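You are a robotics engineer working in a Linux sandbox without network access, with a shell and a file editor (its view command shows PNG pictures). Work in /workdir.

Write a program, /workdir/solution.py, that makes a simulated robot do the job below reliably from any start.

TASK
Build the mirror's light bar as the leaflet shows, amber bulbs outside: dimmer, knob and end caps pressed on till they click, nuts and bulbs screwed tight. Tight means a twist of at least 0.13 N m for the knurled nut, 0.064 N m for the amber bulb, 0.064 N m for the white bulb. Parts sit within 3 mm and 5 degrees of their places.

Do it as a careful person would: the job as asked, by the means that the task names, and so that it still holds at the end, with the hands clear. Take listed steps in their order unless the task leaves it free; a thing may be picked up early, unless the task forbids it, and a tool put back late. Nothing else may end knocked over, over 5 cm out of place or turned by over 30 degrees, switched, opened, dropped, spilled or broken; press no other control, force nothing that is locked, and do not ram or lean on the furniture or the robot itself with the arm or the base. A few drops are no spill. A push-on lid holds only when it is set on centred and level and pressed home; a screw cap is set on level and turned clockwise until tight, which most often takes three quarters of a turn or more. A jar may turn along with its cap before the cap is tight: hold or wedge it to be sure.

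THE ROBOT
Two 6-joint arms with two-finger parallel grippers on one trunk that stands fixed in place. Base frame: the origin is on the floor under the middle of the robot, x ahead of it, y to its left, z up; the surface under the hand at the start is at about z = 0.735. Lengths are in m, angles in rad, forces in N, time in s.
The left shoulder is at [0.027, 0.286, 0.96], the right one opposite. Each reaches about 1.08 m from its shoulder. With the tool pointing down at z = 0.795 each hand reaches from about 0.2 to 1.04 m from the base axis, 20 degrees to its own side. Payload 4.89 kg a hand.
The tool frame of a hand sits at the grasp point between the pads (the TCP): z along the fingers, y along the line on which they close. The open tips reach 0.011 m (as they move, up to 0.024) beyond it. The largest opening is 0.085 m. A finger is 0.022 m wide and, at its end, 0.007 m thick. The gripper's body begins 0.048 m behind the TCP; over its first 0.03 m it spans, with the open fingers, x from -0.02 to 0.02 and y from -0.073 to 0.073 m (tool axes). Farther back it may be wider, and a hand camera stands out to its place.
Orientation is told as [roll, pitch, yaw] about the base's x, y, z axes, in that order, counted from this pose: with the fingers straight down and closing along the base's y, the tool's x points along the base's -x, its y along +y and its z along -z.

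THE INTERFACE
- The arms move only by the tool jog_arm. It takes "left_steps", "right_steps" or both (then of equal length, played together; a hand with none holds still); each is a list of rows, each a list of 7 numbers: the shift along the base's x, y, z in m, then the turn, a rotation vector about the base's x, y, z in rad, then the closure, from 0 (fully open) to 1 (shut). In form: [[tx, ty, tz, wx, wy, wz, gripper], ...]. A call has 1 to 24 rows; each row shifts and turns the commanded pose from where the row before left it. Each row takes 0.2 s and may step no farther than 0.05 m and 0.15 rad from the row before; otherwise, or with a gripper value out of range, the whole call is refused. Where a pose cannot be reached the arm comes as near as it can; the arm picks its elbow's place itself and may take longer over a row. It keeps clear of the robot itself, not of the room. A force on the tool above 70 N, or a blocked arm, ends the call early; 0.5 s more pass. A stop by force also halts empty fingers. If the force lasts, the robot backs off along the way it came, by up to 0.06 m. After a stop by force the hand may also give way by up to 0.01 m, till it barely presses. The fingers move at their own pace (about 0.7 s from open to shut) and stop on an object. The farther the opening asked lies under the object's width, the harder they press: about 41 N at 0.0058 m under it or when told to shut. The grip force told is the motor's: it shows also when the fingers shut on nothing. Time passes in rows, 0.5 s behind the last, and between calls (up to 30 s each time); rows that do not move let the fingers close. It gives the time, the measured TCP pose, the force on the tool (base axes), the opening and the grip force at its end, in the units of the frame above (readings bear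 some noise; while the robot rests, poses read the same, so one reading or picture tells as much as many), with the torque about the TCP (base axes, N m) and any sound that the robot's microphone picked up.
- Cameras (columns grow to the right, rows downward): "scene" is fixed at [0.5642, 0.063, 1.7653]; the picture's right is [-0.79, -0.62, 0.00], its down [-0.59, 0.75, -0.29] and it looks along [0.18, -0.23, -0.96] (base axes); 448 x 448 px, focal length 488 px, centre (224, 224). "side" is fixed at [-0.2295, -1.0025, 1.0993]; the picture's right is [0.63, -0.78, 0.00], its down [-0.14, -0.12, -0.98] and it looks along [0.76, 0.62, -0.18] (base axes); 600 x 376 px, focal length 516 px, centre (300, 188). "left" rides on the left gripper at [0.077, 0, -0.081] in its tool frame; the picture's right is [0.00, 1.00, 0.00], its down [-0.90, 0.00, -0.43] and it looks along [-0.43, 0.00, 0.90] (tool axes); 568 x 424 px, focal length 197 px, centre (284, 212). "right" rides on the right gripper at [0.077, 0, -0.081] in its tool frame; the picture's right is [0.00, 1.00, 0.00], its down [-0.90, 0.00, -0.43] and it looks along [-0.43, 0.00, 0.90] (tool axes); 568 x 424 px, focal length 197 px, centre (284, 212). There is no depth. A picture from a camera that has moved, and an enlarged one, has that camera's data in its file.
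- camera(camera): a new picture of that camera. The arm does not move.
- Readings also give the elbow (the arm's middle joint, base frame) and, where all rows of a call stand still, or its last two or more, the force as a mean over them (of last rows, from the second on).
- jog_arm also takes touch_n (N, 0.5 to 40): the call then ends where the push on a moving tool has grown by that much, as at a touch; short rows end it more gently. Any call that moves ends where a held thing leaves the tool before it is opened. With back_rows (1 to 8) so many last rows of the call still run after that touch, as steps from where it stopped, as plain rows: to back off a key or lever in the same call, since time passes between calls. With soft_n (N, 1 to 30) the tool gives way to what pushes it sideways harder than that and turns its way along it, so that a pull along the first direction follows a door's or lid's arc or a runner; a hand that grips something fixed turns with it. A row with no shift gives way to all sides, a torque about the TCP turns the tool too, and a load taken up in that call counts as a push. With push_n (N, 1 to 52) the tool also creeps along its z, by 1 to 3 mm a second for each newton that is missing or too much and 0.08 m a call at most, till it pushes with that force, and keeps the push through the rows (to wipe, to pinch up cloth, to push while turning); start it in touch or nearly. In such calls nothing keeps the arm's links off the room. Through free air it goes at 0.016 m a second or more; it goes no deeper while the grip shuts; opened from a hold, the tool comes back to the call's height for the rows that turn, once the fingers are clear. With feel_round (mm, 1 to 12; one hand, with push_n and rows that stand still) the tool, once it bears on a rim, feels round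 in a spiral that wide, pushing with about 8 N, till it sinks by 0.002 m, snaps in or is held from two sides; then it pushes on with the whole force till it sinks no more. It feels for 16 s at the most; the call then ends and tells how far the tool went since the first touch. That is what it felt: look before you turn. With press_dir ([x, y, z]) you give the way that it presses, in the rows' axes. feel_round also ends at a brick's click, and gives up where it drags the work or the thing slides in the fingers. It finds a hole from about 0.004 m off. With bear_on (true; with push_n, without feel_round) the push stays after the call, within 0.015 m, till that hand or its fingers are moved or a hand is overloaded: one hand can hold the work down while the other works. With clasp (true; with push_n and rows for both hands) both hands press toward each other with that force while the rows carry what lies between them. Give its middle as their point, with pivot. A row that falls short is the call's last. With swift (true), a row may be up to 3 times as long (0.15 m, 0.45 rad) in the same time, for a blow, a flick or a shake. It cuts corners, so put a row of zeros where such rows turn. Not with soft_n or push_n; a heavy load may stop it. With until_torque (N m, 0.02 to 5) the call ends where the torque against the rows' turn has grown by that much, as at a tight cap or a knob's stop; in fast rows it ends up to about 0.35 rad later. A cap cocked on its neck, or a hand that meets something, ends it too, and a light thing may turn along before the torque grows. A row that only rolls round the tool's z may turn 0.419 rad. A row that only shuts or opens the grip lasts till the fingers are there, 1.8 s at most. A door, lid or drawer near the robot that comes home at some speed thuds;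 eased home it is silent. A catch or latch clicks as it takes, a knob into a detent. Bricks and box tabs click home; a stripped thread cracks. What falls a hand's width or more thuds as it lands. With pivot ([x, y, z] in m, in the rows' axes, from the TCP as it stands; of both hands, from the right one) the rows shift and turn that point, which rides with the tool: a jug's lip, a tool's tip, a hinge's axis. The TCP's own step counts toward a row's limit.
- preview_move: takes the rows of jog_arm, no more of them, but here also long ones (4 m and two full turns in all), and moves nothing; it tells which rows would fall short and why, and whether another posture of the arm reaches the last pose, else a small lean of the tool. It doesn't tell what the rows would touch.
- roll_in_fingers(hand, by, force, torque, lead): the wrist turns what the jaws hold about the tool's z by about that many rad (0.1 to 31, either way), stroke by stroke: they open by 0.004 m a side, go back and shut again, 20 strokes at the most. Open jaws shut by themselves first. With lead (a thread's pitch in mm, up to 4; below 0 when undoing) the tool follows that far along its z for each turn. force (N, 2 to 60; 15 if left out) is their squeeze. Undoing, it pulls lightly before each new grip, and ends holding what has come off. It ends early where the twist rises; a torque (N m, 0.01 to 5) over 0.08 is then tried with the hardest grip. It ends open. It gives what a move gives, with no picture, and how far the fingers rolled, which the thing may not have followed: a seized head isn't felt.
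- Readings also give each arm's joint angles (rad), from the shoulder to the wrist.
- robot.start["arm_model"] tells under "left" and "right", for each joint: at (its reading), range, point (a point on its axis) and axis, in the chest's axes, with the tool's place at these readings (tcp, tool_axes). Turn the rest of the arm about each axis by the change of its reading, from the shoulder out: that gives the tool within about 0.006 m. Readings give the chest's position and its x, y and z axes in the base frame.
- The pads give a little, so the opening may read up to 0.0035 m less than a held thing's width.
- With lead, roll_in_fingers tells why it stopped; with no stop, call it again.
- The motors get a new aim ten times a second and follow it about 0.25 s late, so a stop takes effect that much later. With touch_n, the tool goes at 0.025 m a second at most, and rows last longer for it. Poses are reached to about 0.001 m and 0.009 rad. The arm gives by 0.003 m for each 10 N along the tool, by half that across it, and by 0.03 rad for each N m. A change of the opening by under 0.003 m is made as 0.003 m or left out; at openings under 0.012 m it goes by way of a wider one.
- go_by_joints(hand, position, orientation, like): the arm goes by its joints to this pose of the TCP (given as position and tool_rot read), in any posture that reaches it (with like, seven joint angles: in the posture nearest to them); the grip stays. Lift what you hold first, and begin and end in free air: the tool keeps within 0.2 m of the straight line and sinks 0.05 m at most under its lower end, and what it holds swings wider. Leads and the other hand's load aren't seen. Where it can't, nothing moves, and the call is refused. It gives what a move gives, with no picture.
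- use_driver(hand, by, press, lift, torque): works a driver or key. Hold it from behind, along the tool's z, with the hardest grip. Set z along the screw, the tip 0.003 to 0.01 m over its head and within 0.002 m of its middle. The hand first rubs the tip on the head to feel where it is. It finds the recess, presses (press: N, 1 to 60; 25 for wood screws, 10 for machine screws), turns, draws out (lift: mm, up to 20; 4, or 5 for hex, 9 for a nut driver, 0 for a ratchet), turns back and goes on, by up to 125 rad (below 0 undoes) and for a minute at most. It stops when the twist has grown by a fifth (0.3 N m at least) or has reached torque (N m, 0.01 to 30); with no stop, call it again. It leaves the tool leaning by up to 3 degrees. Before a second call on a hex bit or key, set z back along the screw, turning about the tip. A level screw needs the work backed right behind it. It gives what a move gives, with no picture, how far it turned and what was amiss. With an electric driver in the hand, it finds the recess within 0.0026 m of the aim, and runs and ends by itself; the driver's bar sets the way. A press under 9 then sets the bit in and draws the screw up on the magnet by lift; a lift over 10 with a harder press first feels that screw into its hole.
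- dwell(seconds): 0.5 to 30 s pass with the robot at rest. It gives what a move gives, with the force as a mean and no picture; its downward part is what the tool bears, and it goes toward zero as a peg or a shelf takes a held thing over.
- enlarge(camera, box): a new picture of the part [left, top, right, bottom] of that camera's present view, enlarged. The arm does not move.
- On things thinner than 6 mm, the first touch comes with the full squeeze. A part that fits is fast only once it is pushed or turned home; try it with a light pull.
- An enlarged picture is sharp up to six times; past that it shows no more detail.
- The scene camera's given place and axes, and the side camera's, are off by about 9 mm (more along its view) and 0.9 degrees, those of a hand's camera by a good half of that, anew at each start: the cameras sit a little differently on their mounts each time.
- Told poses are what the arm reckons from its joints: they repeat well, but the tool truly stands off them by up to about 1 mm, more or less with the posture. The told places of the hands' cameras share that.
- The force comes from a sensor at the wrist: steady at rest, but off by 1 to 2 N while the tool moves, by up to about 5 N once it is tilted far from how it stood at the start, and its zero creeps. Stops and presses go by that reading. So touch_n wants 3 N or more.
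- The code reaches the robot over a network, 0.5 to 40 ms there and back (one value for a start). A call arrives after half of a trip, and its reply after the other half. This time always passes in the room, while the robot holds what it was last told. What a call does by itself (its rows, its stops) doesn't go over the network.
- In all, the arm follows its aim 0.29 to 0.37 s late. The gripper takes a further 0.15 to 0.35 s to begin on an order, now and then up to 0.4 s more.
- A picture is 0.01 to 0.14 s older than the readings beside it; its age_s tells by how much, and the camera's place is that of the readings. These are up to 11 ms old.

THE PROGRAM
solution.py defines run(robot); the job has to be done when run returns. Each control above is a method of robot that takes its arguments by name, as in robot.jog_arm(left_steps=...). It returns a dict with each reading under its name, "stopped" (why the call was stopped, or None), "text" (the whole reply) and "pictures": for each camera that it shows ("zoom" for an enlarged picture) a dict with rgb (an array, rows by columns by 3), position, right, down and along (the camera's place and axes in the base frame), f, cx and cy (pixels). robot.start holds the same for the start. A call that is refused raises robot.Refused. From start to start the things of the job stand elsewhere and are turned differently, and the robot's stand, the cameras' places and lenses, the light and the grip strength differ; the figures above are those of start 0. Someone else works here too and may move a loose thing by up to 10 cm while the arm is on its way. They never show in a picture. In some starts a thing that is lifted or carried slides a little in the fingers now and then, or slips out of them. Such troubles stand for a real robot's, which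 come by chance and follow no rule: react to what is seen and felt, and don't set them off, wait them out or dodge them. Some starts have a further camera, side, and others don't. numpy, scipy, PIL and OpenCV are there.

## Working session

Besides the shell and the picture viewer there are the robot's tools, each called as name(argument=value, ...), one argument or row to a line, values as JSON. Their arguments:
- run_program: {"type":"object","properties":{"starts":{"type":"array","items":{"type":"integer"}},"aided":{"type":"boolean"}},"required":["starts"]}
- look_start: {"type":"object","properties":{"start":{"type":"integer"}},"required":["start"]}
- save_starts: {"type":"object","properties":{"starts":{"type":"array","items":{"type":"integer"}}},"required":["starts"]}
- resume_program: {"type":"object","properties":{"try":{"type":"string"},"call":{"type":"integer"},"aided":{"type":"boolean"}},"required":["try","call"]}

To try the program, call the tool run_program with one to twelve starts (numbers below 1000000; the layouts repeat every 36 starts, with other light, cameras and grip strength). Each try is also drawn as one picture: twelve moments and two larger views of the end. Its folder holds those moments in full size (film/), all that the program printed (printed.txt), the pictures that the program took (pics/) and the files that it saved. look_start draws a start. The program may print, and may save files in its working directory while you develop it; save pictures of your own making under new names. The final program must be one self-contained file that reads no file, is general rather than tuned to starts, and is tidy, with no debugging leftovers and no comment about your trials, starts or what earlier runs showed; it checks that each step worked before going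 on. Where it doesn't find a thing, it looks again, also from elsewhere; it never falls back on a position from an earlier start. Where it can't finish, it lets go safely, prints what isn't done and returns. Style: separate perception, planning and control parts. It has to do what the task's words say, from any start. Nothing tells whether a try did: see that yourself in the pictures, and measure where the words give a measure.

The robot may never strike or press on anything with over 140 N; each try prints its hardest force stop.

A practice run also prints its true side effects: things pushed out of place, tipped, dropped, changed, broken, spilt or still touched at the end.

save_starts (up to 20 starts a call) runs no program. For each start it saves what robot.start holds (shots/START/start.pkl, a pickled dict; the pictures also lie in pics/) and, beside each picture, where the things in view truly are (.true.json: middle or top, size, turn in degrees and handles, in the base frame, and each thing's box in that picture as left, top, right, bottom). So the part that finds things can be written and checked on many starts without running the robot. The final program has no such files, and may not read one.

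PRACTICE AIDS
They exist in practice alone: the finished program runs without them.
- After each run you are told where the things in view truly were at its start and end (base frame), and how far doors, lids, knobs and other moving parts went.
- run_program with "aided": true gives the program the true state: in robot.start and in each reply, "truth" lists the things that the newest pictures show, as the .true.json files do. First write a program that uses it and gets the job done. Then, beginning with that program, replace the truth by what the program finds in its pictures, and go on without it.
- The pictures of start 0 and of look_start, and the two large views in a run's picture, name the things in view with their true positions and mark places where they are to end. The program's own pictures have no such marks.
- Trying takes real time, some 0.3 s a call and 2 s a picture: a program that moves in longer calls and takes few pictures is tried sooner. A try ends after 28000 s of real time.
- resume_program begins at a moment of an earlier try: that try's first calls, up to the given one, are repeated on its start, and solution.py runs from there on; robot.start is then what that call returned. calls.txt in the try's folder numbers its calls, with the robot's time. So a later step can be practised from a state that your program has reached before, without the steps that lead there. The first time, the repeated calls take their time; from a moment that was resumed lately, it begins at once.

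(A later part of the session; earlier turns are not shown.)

```bash
cd /workdir && ls && ls src tmp && wc -l src/* && cat dev.sh build.sh tmp/trace.py
```

```text
__pycache__
build.sh
dev.sh
pics
runs
shots
solution.py
src
start0
tmp
src:
00_base.py
10_shapes.py
11_kit.py
20_view.py
22_find.py
24_parts.py
26_calibrate.py
28_scene.py
40_arm.py
42_space.py
44_plan.py
60_hand.py
70_lookout.py
80_fitter.py
90_main.py

tmp:
P.pkl
a1.py
b1.py
b2.py
b3.py
b4.py
ba.py
c1.py
c2.py
c3.py
c4.py
cal.pkl
d1.py
d2.py
d3.py
d4.py
d5.py
d6.py
dev.py
dims.py
dims2.py
e.py
e1.py
ed.py
ends.py
explib.py
found.pkl
g1.png
g2.png
g3.png
geo.py
grid.py
h1.py
h2.py
h3.py
h4.py
heldbulbs.pkl
ims.pkl
k1.py
k2.py
k3.py
k4.py
k5.py
k6.py
k7.py
k8.py
k9.py
lab1.py
leaf.png
lg.sh
m1.py
m2.py
m3.py
m4.py
m5.py
m6.py
m7.py
m8.py
m_collect.py
m_scene0.png
m_scene1.png
m_scene2.png
maps.pkl
mem.py
mm.py
mont.py
mounts.pkl
p1.py
p2.py
p3.py
p4.py
p5.py
p6.py
r1.py
r2.py
r3.py
s1.py
s2.py
s3.py
showD.py
src_022
src_024
src_026
src_028
sum.sh
t_ik.py
trace.py
truth.py
v.py
vis0.py
xlib.py
    94 src/00_base.py
   150 src/10_shapes.py
    99 src/11_kit.py
   230 src/20_view.py
   112 src/22_find.py
   368 src/24_parts.py
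    46 src/26_calibrate.py
   102 src/28_scene.py
    89 src/40_arm.py
    95 src/42_space.py
   404 src/44_plan.py
   153 src/60_hand.py
   158 src/70_lookout.py
   155 src/80_fitter.py
    60 src/90_main.py
  2315 total
#!/bin/bash
# usage: dev.sh [try call] ; env STEPS=n limits the leaflet, MS=most setbacks
cd /workdir; cat src/*.py tmp/trace.py > solution.py
python3 - "$@" >> solution.py <<'PY'
import sys,pickle,zlib,os
if len(sys.argv)>2:
    D=pickle.load(open(f'runs/{sys.argv[1]}/D.pkl','rb')); n=int(sys.argv[2]); st=dict(D['states'][n],n=n,mounts=D['mounts'])
    s=int(sys.argv[1].split('start')[1]); z=pickle.load(open(f'shots/{s%36}/start.pkl','rb')); st['start']={k:z[k] for k in('arm_model','chest position')}
    print(f'RESUME="{zlib.compress(pickle.dumps(st)).hex()}"')
else: print('RESUME=None')
if os.environ.get('STEPS'): print(f'del LEAFLET[{os.environ["STEPS"]}:]')
if os.environ.get('MS'): print(f'MOST_SETBACKS={os.environ["MS"]}')
PY
python3 -m py_compile solution.py && wc -l solution.py
#!/bin/bash
# usage: build.sh [main file]
cd /workdir; cat src/[0-8]*.py ${1:-src/90_main.py} > solution.py; python3 -m py_compile solution.py && wc -l solution.py


import pickle, time
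np.set_printoptions(precision=2,suppress=True,linewidth=170)
LOG=open('log.txt','w'); T0=time.time(); NC=[0]; REC=[]; JOB=[None]
def log(*a): print(f'[{NC[0]}]',*a,file=LOG,flush=True)
def _wrap(cls,name,before=None,after=None):
    f=getattr(cls,name) if not isinstance(cls,dict) else cls[name]
    def g(*a,**k):
        if before: before(*a,**k)
        r=f(*a,**k)
        if after: after(r,*a,**k)
        return r
    if isinstance(cls,dict): cls[name]=g
    else: setattr(cls,name,g)
def d6(A,B): return np.r_[(A[:3,3]-B[:3,3])/MM,turn_vector(A@inverse(B))/DEG].round(1)
def _mv(r,link,control,**k):
    NC[0]+=1; rep=link.reply; h=k.get('hand') or ('left' if 'left_steps' in k else 'right')
    opt={a:b for a,b in k.items() if 'steps' not in a and a not in('hand','press_dir')}
    if r or opt or rep.get('heard'):
        log('   ',h[0],opt,'z',round((rep[h+'_position'][2]-TABLE)/MM,1),'F',np.round(rep[h+'_wrist_force'],1),'op',rep[h+'_opening'],rep.get('heard') or '',(r or '').replace('the force on the tool changed by as much as was asked','TOUCH').split('): ')[-1].split(';')[0],*[f'{a}={b}' for a,b in rep.items() if not a.startswith(('left','right','chest')) and a not in('t','text','stopped','pictures','heard','truth')])
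_wrap(Link,'move',after=_mv)
def _lk(v,hand,*a,**k):
    NC[0]+=1; v.n=NC[0]; REC.append((v.n,v.hand,v.tool,v.opening,v.f,v.centre+.5))
_wrap(Hand,'look',after=_lk)
G=globals(); EV=[]
def _fh(r,view,kind,held):
    log('  held',kind,'fit',np.r_[r[1].x[:3]/MM,r[1].x[3:]/DEG].round(1),f'sup {r[1].support:.2f} n {r[1].count}','spread',np.r_[r[1].spread[:3]/MM,r[1].spread[3:]/DEG].round(1)); EV.append(('held',view.n,kind,held))
_wrap(G,'fit_held',after=_fh)
LASTFIT=[None]
_wrap(G,'fit_on_bench',after=lambda r,*a,**k: LASTFIT.__setitem__(0,r[1]))
def _fr(r,lo,views,screens=(),near=None):
    f=LASTFIT[0]; log('  rail',r,(f.x[:3]/MM).round(1),round(f.x[5]/DEG,2),f'sup {f.support:.2f} n {f.count}',(f.spread[:2]/MM).round(2)); EV.append(('rail',views[-1].n,lo.scene.rail,[(t.kind,t.pose) for t in lo.scene.built]))
_wrap(Lookout,'follow_rail',after=_fr)
INS=[False]
def _rp(r,views,guess,*a,**k):
    if len(views)==1: log('  part',guess.kind,d6(r.pose,guess.pose),f'merit {r.merit:.2f} sup {LASTFIT[0] and LASTFIT[0].support:.2f}'); EV.append(('part',views[0].n,guess.kind,guess.pose,r.pose))
_wrap(G,'refit_around',after=_rp)
_wrap(G,'find_on_axis',after=lambda r,views,kind,place,*a: log('  seated?',d6(r.pose,place),f'{r.merit:.2f}'))
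def _co(f,m):
    tl=lambda T:f'{angle_between(T[:3,2],-UP)/DEG:.0f}'
    log(f'MOVE {time.time()-T0:.0f}s {m.thing.kind} {m.hand} at {m.thing.middle[:2].round(3).tolist()} tilt {tl(m.thing.pose@m.grasp)},{tl(m.goal@m.grasp)} cost {m.cost:.1f} ->',m.seat or ('pull' if m.pulled else m.goal[:2,3].round(3).tolist()))
_wrap(Fitter,'carry_out',before=_co)
_wrap(Hand,'grip',before=lambda h,m: log('  grip err',d6(h.tool,m.thing.pose@m.grasp)),after=lambda r,h,m: log('  opening',round((h.opening-m.width)/MM,1),'force',h.reading('grasp_force')))
def _ft(r,h,goal): log('    feel err',d6(h.tool,goal))
_wrap(Hand,'feel_to',after=_ft)
_wrap(Hand,'push',after=lambda r,h,*a,**k: log('    eased z',round((h.tool[2,3]-TABLE)/MM,1),h.reading('wrist_force').round(1)))
_wrap(Fitter,'insert',after=lambda r,f,h,seat,goal: log('  inserted',r,d6(h.tool@h.held,f.scene.rail@goal)))
_wrap(G,'find_stray',after=lambda r,v,k,*a: log('  STRAY',k,r and (r.middle.round(4).tolist(),r.pose[:3,2].round(2).tolist(),round(float(r.merit),2))))

def _sv(r,lo,wanted,seats):
    sc=lo.scene; log(f'SURVEY {time.time()-T0:.0f}s',sc.rail[:2,3].round(4).tolist(),round(heading(sc.rail[:,0])/DEG,1),len(wanted),len(sc.loose)-1,' '.join(f'{t.kind[:3]}:{t.merit:.2f}' for t in sc.loose))
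_wrap(Lookout,'survey',after=_sv)
def _dump():
    j=JOB[0]; pickle.dump(dict(rec=REC,ev=EV,mounts=j.hands['left'].link.mounts,states=STATES),open('D.pkl','wb'))
STATES={}
def _adv(j,seats,setbacks):
    sc=j.scene; JOB[0]=j
    if not any(h.move for h in j.hands.values()):
        STATES[NC[0]]=dict(rail=sc.rail,built=[(t.kind,t.pose) for t in sc.built],loose=[(t.kind,t.pose,t.merit,t.evidence) for t in sc.loose],maps=MAPS(sc),open=[(s.kind,s.x) for s in j.open_seats],asked={n:h.asked for n,h in j.hands.items()},doubt=j.in_doubt)
    _dump()
import zlib
_MC={}
def MAPS(sc):
    if id(sc.firm) not in _MC: _MC[id(sc.firm)]=(sc.firm,zlib.compress(pickle.dumps((sc.clutter,sc.firm))))
    return _MC[id(sc.firm)][1]
_wrap(Job,'advance',before=_adv)
_S=Setback.__init__
def _si(self,*a): _S(self,*a); log('SETBACK',*a)
Setback.__init__=_si
_run=run
def run(robot):
    if RESUME:
        st=pickle.loads(zlib.decompress(bytes.fromhex(RESUME))); robot.start.setdefault('arm_model',st['start']['arm_model']); robot.start.setdefault('chest position',st['start']['chest position']); NC[0]=st['n']
        def init(r,j,robot):
            sc=j.scene; sc.rail=st['rail']; sc.built=[Thing(*a) for a in st['built']]; sc.loose=[Thing(*a) for a in st['loose']]; sc.clutter,sc.firm=pickle.loads(zlib.decompress(st['maps']))
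            j.open_seats=[s for s in j.open_seats if (s.kind,s.x) in st['open']]; j.in_doubt=st['doubt']; j.lookout.calibrated=True
            for n,h in j.hands.items(): h.asked=st['asked'][n]
            h.link.mounts.update(st['mounts'])
        _wrap(Job,'__init__',after=init)
    try: _run(robot)
    finally:
        if JOB[0]: _dump()
        log(f'END {time.time()-T0:.0f}s')
```

```bash
cd /workdir && cat src/00_base.py src/10_shapes.py src/11_kit.py src/20_view.py
```

```text
"""Build the mirror's light bar with two arms.

The file has four parts: the kit's geometry, perception, planning and control; the job's steps come last.
Lengths are in metres, angles in radians, poses are 4 x 4 matrices in the robot's base frame.
"""
import copy
import itertools
import re
from collections import Counter
from dataclasses import dataclass, field, replace
from functools import cached_property, lru_cache

import cv2
import numpy as np
from scipy.ndimage import binary_fill_holes, grey_opening
from scipy.optimize import least_squares
from scipy.spatial import ConvexHull
from scipy.spatial.transform import Rotation

MM = 0.001
DEG = np.pi / 180
TABLE = 0.735
EX, EY, UP = np.eye(3)
DOWN = np.diag([-1.0, 1.0, -1.0])
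YAWS = np.arange(24) * 15 * DEG
HANDS = ("right", "left")


class Setback(Exception):
    """A step did not work, but may be tried again."""


def unit(v):
    v = np.asarray(v, float)
    return v / np.maximum(np.linalg.norm(v, axis=-1, keepdims=True), 1e-12)


def turn(vector):
    return Rotation.from_rotvec(vector).as_matrix()


def turn_vector(matrix):
    return Rotation.from_matrix(matrix[:3, :3]).as_rotvec()


def pose(position=(0, 0, 0), axes=None):
    T = np.eye(4)
    T[:3, 3] = position
    if axes is not None:
        T[:3, :3] = axes
    return T


def nudge(x):
    """The pose of a shift x[:3] and a turn x[3:6]."""
    return pose(x[:3], turn(x[3:6]))


def inverse(T):
    return pose(-T[:3, :3].T @ T[:3, 3], T[:3, :3].T)


def apply(T, points):
    """Points moved by a pose; with a stack of poses, one set of points for each."""
    return np.asarray(points) @ T[..., :3, :3].swapaxes(-1, -2) + (T[:3, 3] if T.ndim == 2 else T[..., None, :3, 3])


def shifted(T, shift):
    """A pose, or a stack of poses, moved without turning."""
    T = np.array(T)
    T[..., :3, 3] += shift
    return T


def slid(T, x):
    """A pose shifted by x[:3] and turned about the vertical by x[3]."""
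    return pose(T[:3, 3] + x[:3], turn(UP * x[3]) @ T[:3, :3])


def heading(vector):
    return np.arctan2(vector[1], vector[0])


def angle_between(a, b):
    return np.arccos(np.clip(unit(a) @ unit(b), -1, 1))


def gap(A, B):
    """Distance between the origins of two poses."""
    return np.linalg.norm(A[:3, 3] - B[:3, 3])


def ramp(value, low, high):
    return np.clip((value - low) / (high - low), 0, 1)


# ======================================================================================================================
# GEOMETRY: the parts of the kit and the gripper, as convex pieces
# ======================================================================================================================

def circle(radius, z, x=0.0, y=0.0, count=40):
    a = np.linspace(0, 2 * np.pi, count, endpoint=False)
    return np.c_[x + radius * np.cos(a), y + radius * np.sin(a), np.full(count, z)] * MM


def lathe(profile, x=0.0, y=0.0, count=40):
    """Points of a turned piece, from (radius, height) pairs in mm."""
    return np.vstack([circle(r, z, x, y, count) for r, z in profile])


def block(xs, ys, zs, bevel=0.0):
    """Corners of a box with bevelled edges, from its spans in mm."""
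    spans = np.array([xs, ys, zs], float)
    middle, half = spans.mean(1), np.abs(spans[:, 1] - spans[:, 0]) / 2
    signs = np.array(list(itertools.product((-1, 1), repeat=3)))
    return np.vstack([middle + signs * (half - bevel * (1 - axis)) for axis in np.eye(3)]) * MM


def rod(a, b, radius):
    """Points of a round rod between two points in mm."""
    a, b = np.array(a) * MM, np.array(b) * MM
    side = unit(np.cross(b - a, UP))
    ring = circle(radius, 0, count=12) @ np.array([side, np.cross(unit(b - a), side), unit(b - a)])
    return np.vstack([a + ring, b + ring])


def resample(points, pixels, step):
    """Evenly spaced points, and their outward normals in the picture, along a closed convex outline."""
    edges = np.roll(pixels, -1, 0) - pixels
    lengths = np.linalg.norm(edges, axis=1)
    run = np.r_[0, np.cumsum(lengths)]
    at = np.linspace(0, run[-1], int(np.clip(run[-1] / step, 8, 400)), endpoint=False)
    k = np.clip(np.searchsorted(run, at, side="right") - 1, 0, len(points) - 1)
    share = ((at - run[k]) / np.maximum(lengths[k], 1e-9))[:, None]
    normals = unit(edges[k][:, ::-1] * (1, -1))
    normals *= np.sign(np.sum(normals * (pixels[k] - pixels.mean(0)), 1, keepdims=True))
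    return points[k] + share * (np.roll(points, -1, 0)[k] - points[k]), normals


def silhouette(points, project, step):
    """Points and normals along the outline of a convex set of points."""
    pixels = project(points)
    order = cv2.convexHull(pixels.astype(np.float32), returnPoints=False)[:, 0]
    return resample(points[order], pixels[order], step)


def skin(points, spacing):
    """Points about `spacing` apart all over the surface of a convex piece, its corners among them."""
    hull = ConvexHull(points)
    cloud = [points[hull.vertices]]
    for triangle in points[hull.simplices]:
        n = int(np.linalg.norm(triangle - np.roll(triangle, 1, 0), axis=1).max() / spacing * 2) + 1
        cloud.append(np.array([(i, j, n - i - j) for i in range(n + 1) for j in range(n + 1 - i)]) @ triangle / n)
    cloud = np.vstack(cloud)
    return cloud[np.unique(np.round(cloud / spacing), axis=0, return_index=True)[1]]


# Tones: how a piece stands out from what is behind it.
PLAIN, DARK, PALE, YELLOW, BLUISH, DARK_OR_PALE = 0, 1, -1, 2, -2, 3


class Solid:
    """A convex piece."""

    def __init__(self, points, tone=DARK):
        hull = ConvexHull(points)
        self.points = points[hull.vertices]
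        self.planes = np.unique(hull.equations.round(6), axis=0)
        self.tone = tone

    def moved(self, T, tone=None):
        other = copy.copy(self)
        other.points, other.planes = apply(T, self.points), self.planes @ inverse(T)
        other.tone = self.tone if tone is None else tone
        return other

    def top(self, xy):
        """The height of the upper surface over some places within its footprint."""
        roof = self.planes[self.planes[:, 2] > 0.05]
        return (-(xy @ roof[:, :2].T + roof[:, 3]) / roof[:, 2]).min(1)

    def before(self, to_camera):
        """The corners of so much of the piece as lies in front of a camera."""
        depth = apply(to_camera, self.points)[:, 2] - 0.03
        front, back = self.points[depth > 0][:, None], self.points[depth <= 0]
        share = depth[depth > 0][:, None] / (depth[depth > 0][:, None] - depth[depth <= 0])
        return np.vstack([front[:, 0], (front + share[..., None] * (back - front)).reshape(-1, 3)])

    def entry(self, eye, points, margin):
        """Where the rays from the eye (0) through the points (1) enter the piece; infinite where they miss it."""
        outside = self.planes[:, :3] @ eye + self.planes[:, 3] - margin
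        rate = (points - eye) @ self.planes[:, :3].T
        at = -outside / np.where(np.abs(rate) < 1e-12, 1e-12, rate)
        enter = np.where(rate < 0, at, 0).max(1)
        leave = np.where(rate >= 0, at, np.inf).min(1)
        return np.where(enter < leave, enter, np.inf)


class Bore:
    """What one sees through a row of round openings in a piece, the outermost first."""

    def __init__(self, piece, rims, tone=DARK):
        self.piece, self.rims, self.tone = piece, rims, tone

    def outline(self, project, step):
        rings = [project(rim) for rim in self.rims]
        points, normals = [], []
        for i, rim in enumerate(self.rims):
            p, n = resample(rim, rings[i], step)
            pixels, keep = project(p), np.ones(len(p), bool)
            for other in rings[:i] + rings[i + 1:]:
                edges, to = np.roll(other, -1, 0) - other, pixels[:, None] - other
                side = edges[:, 0] * to[..., 1] - edges[:, 1] * to[..., 0]
                keep &= (side > 0).all(1) | (side < 0).all(1)
            points.append(p[keep])
            normals.append(n[keep])
        return np.vstack(points), np.vstack(normals)

    def faces(self, eye):
        rim = self.rims[0]
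        return unit(np.cross(rim[1] - rim[0], rim[2] - rim[1])) @ unit(eye - rim.mean(0)) > 0.2


@dataclass
class Shape:
    solids: list
    bores: list = field(default_factory=list)

    @cached_property
    def points(self):
        return np.vstack([solid.points for solid in self.solids])

    @cached_property
    def middle(self):
        """The middle of the main piece."""
        return (self.solids[0].points.min(0) + self.solids[0].points.max(0)) / 2

    @cached_property
    def skin(self):
        return np.vstack([skin(solid.points, 0.008) for solid in self.solids])

    def at(self, T, tone=None):
        """The solids of the shape at a pose."""
        return [solid.moved(T, tone) for solid in self.solids]


# The rail's frame: x along it, z up from its underside. The kit's sizes are in mm.
SOCKETS = (-142.5, -47.5, 47.5, 142.5)
STUDS = (-95.0, 95.0)
CAP_PLACES = (-197.5, 197.5)
BASE_TOP, COVER_HEIGHT, SOCKET_TOP = 15.0, 26.0, 70.0
COVER_TOP = BASE_TOP + COVER_HEIGHT
RACK_HOLES = (-120.0, -40.0, 40.0, 120.0)
RACK_TOP = 25.0
GLOBE, BULB_TIP = 22.0, 60.0
BULB_LEAN = 16.4 * DEG


def rail_shape():
    solids, bores = [Solid(block((-207, 207), (-30, 30), (0, BASE_TOP), 0.5), PALE)], []
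    for x in SOCKETS:
        solids.append(Solid(lathe([(13.5, BASE_TOP), (13.5, 66), (11.5, SOCKET_TOP)], x, count=28), PALE))
        bores.append(Bore(solids[-1], [circle(8.5, SOCKET_TOP, x), circle(7.5, 65, x)], YELLOW))
    solids += [Solid(lathe([(2.5, BASE_TOP), (2.5, 52)], x, count=8), PLAIN) for x in STUDS]
    solids += [Solid(lathe([(1.75, BASE_TOP), (1.75, 21.8), (0.8, 23)], x, count=12)) for x in (-13, 13)]
    solids += [Solid(lathe([(3, BASE_TOP), (3, 24.7), (1.8, 26)], x, y, 12)) for x in CAP_PLACES for y in (-17, 17)]
    solids += [Solid(rod((side * 45, y, BASE_TOP + 1), (side * 128, y, BASE_TOP + 1), 1))
               for side in (-1, 1) for y in (-19, 19)]
    return Shape(solids, bores)


def cover_shape():
    body = Solid(block((-188, 188), (-29, 29), (0, COVER_HEIGHT), 0.3), PLAIN)
    holes = [(x, 14.4) for x in SOCKETS] + [(x, 3.6) for x in STUDS] + [(0, 4.3)]
    return Shape([body], [Bore(body, [circle(r, COVER_HEIGHT, x), circle(r, COVER_HEIGHT - 3, x)]) for x, r in holes])


def rack_shape():
    body = Solid(block((-150, 150), (-22.5, 22.5), (0, RACK_TOP), 0.3), YELLOW)
    return Shape([body], [Bore(body, [circle(6.7, RACK_TOP, x)]) for x in RACK_HOLES])


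def rosette_shape():
    body = Solid(lathe([(23, 0), (23, 6.8), (20, 9.3), (14.6, 10)]), YELLOW)
    return Shape([body], [Bore(body, [circle(14.6, 10), circle(14.6, 0)], BLUISH)])


def bulb_shape(tone):
    """The origin is the globe's middle; the screw base points along -z."""
    globe = [(GLOBE * np.cos(a), GLOBE * np.sin(a)) for a in np.linspace(-40, 89, 12) * DEG]
    neck = [(16.9, -14.1), (13.8, -20.5), (11.2, -29), (10, -39)]
    return Shape([Solid(lathe(globe, count=28), tone)]
                 + [Solid(lathe(neck[i:i + 2], count=20), PALE) for i in range(3)]
                 + [Solid(lathe([(7, -39), (7, 5 - BULB_TIP), (2.5, -BULB_TIP)], count=16), PLAIN)])


SHAPES = {
    "rail": rail_shape(),
    "cover": cover_shape(),
    "rack": rack_shape(),
    "dimmer": Shape([Solid(block((-22, 22), (-15, 15), (0, 18), 0.7)),
                     Solid(lathe([(3, 18), (3, 39), (2, 40)], count=12), PALE)]),
    "nut": Shape([Solid(lathe([(9.4, 0), (9.4, 12), (8, 14.5), (5, 16.2), (0.5, 16.8)]), YELLOW)]),
    "knob": Shape([Solid(lathe([(12, 0), (12, 14.5), (10.5, 16)]))]),
    "cap": Shape([Solid(block((-29, 29), (-8.5, 8.5), (0, 28), 1.5))]),
    "rosette": rosette_shape(),
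    "sleeve": Shape([Solid(lathe([(17.5, 0), (17.5, 22)]))]),
    "amber bulb": bulb_shape(YELLOW),
    "white bulb": bulb_shape(PALE),
}

FULL_OPENING = 0.085


def finger_reach(opening):
    """How far the finger tips stand beyond the TCP."""
    return np.sqrt(0.0575 ** 2 - (0.037 - (FULL_OPENING - opening) / 2) ** 2) - 0.033


def gripper_pieces(opening):
    """Convex point sets in the tool's frame: the two pads, the fingers' links, the body, the camera and the wrist."""
    w, tip = opening / 2 / MM, finger_reach(opening) / MM

    def prism(outline, half, side=1):
        return np.array([(x, side * y, z) for y, z in outline for x in (-half, half)]) * MM

    knuckle = (57 + 0.24 * w, -66 - 0.5 * w)
    pad = [(w, tip), (w + 7, tip), (w + 12, tip - 37.5), (w, tip - 37.5)]
    link = [(w + 3, tip - 37.5), (w + 12, tip - 36), (w + 31, tip - 47), (knuckle[0] + 5, knuckle[1] - 5), (20, -90)]
    lever = [(w + 2, tip - 44), (w + 13, tip - 44), (20, -82), (7, -74)]
    return ([prism(pad, 11, side) for side in (-1, 1)]
            + [prism(link, 14, side) for side in (-1, 1)] + [prism(lever, 19.5, side) for side in (-1, 1)]
            + [block((-20, 20), (-22, 22), (-95, -62)),
               block((-57, -20), (-18, 18), (-112, -73)),
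               block((30, 104), (-8, 8), (-130, -100)),
               block((63, 105), (-17, 17), (-122, -82)),
               lathe([(30, -72), (39, -90), (40, -190)], count=16)])


@lru_cache(maxsize=None)
def gripper_skin(opening):
    pieces = gripper_pieces(opening)
    return np.vstack([skin(points, spacing * MM) for points, spacing in zip(pieces, [5] * 2 + [10] * 4 + [14] * 5)])


# ======================================================================================================================
# PERCEPTION
# ======================================================================================================================

CAMERA_ON_TOOL = pose((0.077, 0, -0.0817), Rotation.from_matrix(
    np.array([[0, 1, 0], [-0.9026, 0, -0.4305], [-0.4305, 0, 0.9026]]).T).as_matrix())


class View:
    """A picture of a hand's camera, with the hand's pose. `mounts` holds each camera's pose on its tool."""

    def __init__(self, picture, hand, tool, opening, mounts):
        self.rgb = np.ascontiguousarray(picture["rgb"])
        self.f = float(picture["f"])
        self.centre = np.array([picture["cx"], picture["cy"]], float) - 0.5
        self.hand, self.tool, self.opening, self.mounts = hand, tool, opening, mounts
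        self.size = np.array(self.rgb.shape[1::-1])
        self.darkness = -(self.smooth.min(2) / 160) ** 1.25
        self.yellowness = self.smooth @ np.array([0.5, 0.5, -1], np.float32) / 120 + 0.7 * self.darkness
        self.masked_for, self.mask = None, None

    @property
    def smooth(self):
        return cv2.GaussianBlur(self.rgb.astype(np.float32), (0, 0), 0.8)

    @property
    def clear(self):
        """A mask of the pixels that the gripper surely leaves free."""
        mount = self.mounts[self.hand]
        if self.masked_for is not mount:
            margin = 0.006 if mount is CAMERA_ON_TOOL else 0.0012
            self.masked_for, self.mask = mount, np.ones(self.rgb.shape[:2], np.uint8)
            for points in gripper_pieces(self.opening)[:7]:
                grown = (points[:, None] + margin * np.vstack([np.eye(3), -np.eye(3)])).reshape(-1, 3)
                self.paint(self.mask, apply(self.tool, grown), 0)
        return self.mask

    @cached_property
    def tints(self):
        """For each colour of the kit and of the bench, how much each pixel has it (0 to 255)."""
        r, g, b = self.smooth[::3, ::3].reshape(-1, 3).T
        greyish = (b > 0.99 * r) & (b > 0.96 * g) & (b < 1.45 * r) & (g > 75) & (g < 205)
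        bench = np.median(np.c_[r, g, b][greyish], 0) if greyish.any() else np.array([135, 146, 154], np.float32)
        red, light, blue = np.moveaxis(np.log(self.smooth / bench + 0.03), 2, 0)
        warm, yellow = red - light, light - blue
        plain = ramp(np.abs(warm) + np.abs(yellow), 0.42, 0.26)
        shares = {"black": ramp(light, -0.2, -0.8) * plain,
                  "brass": ramp(yellow, 0.38, 0.52) * ramp(warm, 0.05, 0.15),
                  "amber": ramp(yellow, 0.55, 0.8) * ramp(warm, 0.12, 0.2) * ramp(light, -0.7, -0.4),
                  "wood": ramp(yellow, 0.2, 0.28) * ramp(warm, 0.1, 0.16),
                  "green": ramp(warm, -0.2, -0.32) * ramp(yellow, 0.0, 0.1),
                  "white": ramp(light, 0.08, 0.26) * ramp(np.abs(warm - 0.06) + np.abs(yellow - 0.05), 0.22, 0.11),
                  "glare": ramp(light, 0.22, 0.36),
                  "tape": ramp(light, 0.1, 0.2) * ramp(warm, 0.2, 0.15) * ramp(np.abs(yellow - 0.45), 0.35, 0.25),
                  "bare": (ramp(light, -0.68, -0.55) * ramp(light + 2 * np.maximum(warm, -0.05), 0.36, 0.28)
                           * ramp(np.abs(warm + 0.03), 0.17, 0.12) * ramp(np.abs(yellow - 0.07), 0.22, 0.16))}
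        return {name: np.round(255 * share).astype(np.uint8) for name, share in shares.items()}

    @property
    def camera(self):
        return self.tool @ self.mounts[self.hand]

    def pixels(self, in_camera):
        return self.centre + self.f * in_camera[..., :2] / np.maximum(in_camera[..., 2:], 0.005)

    def project(self, points):
        return self.pixels(apply(inverse(self.camera), points))

    def on_plane(self, pixels, z):
        rays = np.concatenate([(pixels - self.centre) / self.f, np.ones_like(pixels[..., :1])], -1)
        rays = rays @ self.camera[:3, :3].T
        return self.camera[:3, 3] + rays * (z - self.camera[2, 3]) / np.minimum(rays[..., 2:], -1e-3)

    def scale(self, point):
        """Pixels for each metre at a point."""
        return self.f / max(apply(inverse(self.camera), point)[2], 0.02)

    def sample(self, image, pixels, nearest=False):
        values = cv2.remap(image, np.atleast_2d(pixels[..., 0]).astype(np.float32),
                           np.atleast_2d(pixels[..., 1]).astype(np.float32),
                           cv2.INTER_NEAREST if nearest else cv2.INTER_LINEAR, borderMode=cv2.BORDER_CONSTANT)
        return values if pixels.ndim > 2 else values[0]

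    def tint(self, name, pixels):
        """How much some pixels have a tint (0 to 1)."""
        return self.sample(self.tints[name], pixels) / np.float32(255)

    def ink(self, pixels, tones):
        """Along each row of pixels, what is higher within a piece of that row's tone than around it."""
        darkness, yellowness = self.sample(self.darkness, pixels), self.sample(self.yellowness, pixels)
        return np.sign(tones)[:, None] * np.where(np.abs(tones)[:, None] == YELLOW, yellowness, darkness)

    def beside(self, solids):
        """A mask of the pixels that neither the gripper nor any of some solids covers."""
        mask, to_camera = self.clear.copy(), inverse(self.camera)
        for solid in solids:
            if len(corners := solid.before(to_camera)):
                self.paint(mask, corners, 0)
        return mask

    def shows(self, points):
        return self.sample(self.clear, self.project(points), nearest=True) > 0

    def around(self, points, solids):
        """Those of some solids that overlap a set of points in the picture, or nearly do."""
        pixels, margin = self.project(points), 0.006 * self.scale(points[0])
        low, high = pixels.min(0) - margin, pixels.max(0) + margin
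        spans = ((solid, self.project(solid.points)) for solid in solids)
        return [solid for solid, span in spans if np.all(span.max(0) > low) and np.all(span.min(0) < high)]

    def paint(self, image, points, value):
        """Fill the outline of a convex set of points."""
        hull = cv2.convexHull(np.clip(self.project(points), -2e4, 2e4).astype(np.float32))
        cv2.fillConvexPoly(image, np.round(hull * 16).astype(np.int32), value, shift=4)


@dataclass
class Edges:
    """Points of a shape's outline, with where the picture shows them."""
    points: np.ndarray
    normals: np.ndarray
    found: np.ndarray
    tried: int


def visible_outline(view, shape, to_camera, blockers):
    """Points, normals and tones of the outlines of a shape that nothing hides."""
    def project(points):
        return view.pixels(apply(to_camera, points))

    eye = inverse(to_camera)[:3, 3]
    rows = [np.zeros((0, 6))]
    for piece in shape.solids + shape.bores:
        is_bore = isinstance(piece, Bore)
        if piece.tone and is_bore and piece.faces(eye) and apply(to_camera, piece.rims[0])[:, 2].min() > 0.01:
            points, normals = piece.outline(project, 3.0)
        elif piece.tone and not is_bore and len(corners := piece.before(to_camera)):
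            points, normals = silhouette(corners, project, 3.0)
        else:
            continue
        keep = np.all((project(points) > 2) & (project(points) < view.size - 3), 1)
        for other in shape.solids + blockers:
            if not keep.any():
                break
            if other is not piece and not (is_bore and other is piece.piece):
                limit = np.inf if other.tone == piece.tone and not is_bore else 0.997
                keep[keep] = ~(other.entry(eye, points[keep], 0.0002) < limit)
        rows.append(np.c_[points, normals, np.full(len(points), piece.tone)][keep])
    rows = np.vstack(rows)
    return rows[:, :3], rows[:, 3:5], rows[:, 5]


def find_edges(view, shape, to_camera, reach, blockers=(), in_hand=False):
    """Search the picture across a shape's outline, up to `reach` to either side."""
    points, normals, tones = visible_outline(view, shape, to_camera, list(blockers))
    if not len(points):
        return Edges(points, normals, np.zeros((0, 2)), 0)
    in_camera = apply(to_camera, points)
    pixels = view.pixels(in_camera)
    widths = np.maximum(reach * view.f / in_camera[:, 2], 2.5)[:, None]
    offsets = np.arange(-np.ceil(widths.max()) - 2, np.ceil(widths.max()) + 2.1, 0.5)
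    line = pixels[:, None] + offsets[:, None] * normals[:, None]
    along = normals[:, None, ::-1] * (1, -1)
    ink = sum(view.ink(line + k * along, tones) for k in (-1, 0, 1)) / 3
    free = view.sample(np.ones_like(view.clear) if in_hand else view.clear, line, nearest=True) > 0
    free &= np.all((line > 1) & (line < view.size - 2), 2)
    drop = (ink[:, :-4] - ink[:, 4:]) * (free[:, :-4] & free[:, 4:])
    drop[tones == DARK_OR_PALE] = np.abs(drop[tones == DARK_OR_PALE])
    offsets = offsets[2:-2]
    peaks = (drop >= np.roll(drop, 1, 1)) & (drop >= np.roll(drop, -1, 1)) & (np.abs(offsets) <= widths)
    merit = np.sqrt(np.maximum(drop, 0)) * peaks * (1 - 0.5 * (offsets / widths) ** 2)
    best = np.clip(merit.argmax(1), 1, len(offsets) - 2)
    rows = np.arange(len(points))
    before, top, after = drop[rows, best - 1], drop[rows, best], drop[rows, best + 1]
    offset = offsets[best] + 0.25 * (before - after) / np.minimum(before - 2 * top + after, -1e-6)
    seen = free[:, free.shape[1] // 2]
    good = seen & (top > 0.045) & (merit[rows, best] > 0)
    return Edges(points[good], normals[good], (pixels + offset[:, None] * normals)[good], int(seen.sum()))


@dataclass
class Sighting:
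    """A shape in a view; `to_camera` gives its pose in the camera's frame for the numbers being fitted."""
    view: View
    shape: Shape
    to_camera: callable
    blockers: tuple = ()
    in_hand: bool = False


@dataclass
class Fit:
    x: np.ndarray
    support: float
    count: int
    spread: np.ndarray


def fit_edges(sightings, sigmas, reaches):
    """Find the numbers, near zero within their sigmas, that lay the shapes' outlines on the pictures' edges."""
    sigmas = np.asarray(sigmas, float)
    x, normal = np.zeros(len(sigmas)), np.eye(len(sigmas))
    for reach in reaches:
        edges = [find_edges(s.view, s.shape, s.to_camera(x * sigmas), reach, s.blockers, s.in_hand) for s in sightings]
        tried = sum(e.tried for e in edges)
        if sum(len(e.points) for e in edges) < 8:
            return Fit(x * sigmas, 0.0, 0, sigmas)
        scales = np.concatenate([s.view.f / apply(s.to_camera(x * sigmas), e.points)[:, 2]
                                 for s, e in zip(sightings, edges)])

        def misses(x):
            return np.concatenate([
                np.sum((s.view.pixels(apply(s.to_camera(x * sigmas), e.points)) - e.found) * e.normals, 1)
                for s, e in zip(sightings, edges)])

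        noise = np.hypot(0.7, 0.0002 * scales)
        miss = misses(x)
        jacobian = np.array([(misses(x + 1e-3 * axis) - miss) * 1e3 for axis in np.eye(len(x))]).T
        step = np.zeros(len(x))
        for width in np.geomspace(0.7, 0.2, 6):
            weight = 1 / (1 + ((miss + jacobian @ step) / np.maximum(width * reach * scales, 0.6)) ** 2) ** 2
            weight /= 4 * noise ** 2
            normal = jacobian.T @ (weight[:, None] * jacobian) + np.eye(len(x))
            step = -np.linalg.solve(normal, jacobian.T @ (weight * miss) + x)
        x = x + step
    close = np.abs(misses(x)) < np.hypot(1.0, 0.0005 * scales)
    return Fit(x * sigmas, close.sum() / max(tried, 1), int(close.sum()),
               np.sqrt(np.diag(np.linalg.inv(normal))) * sigmas)
```

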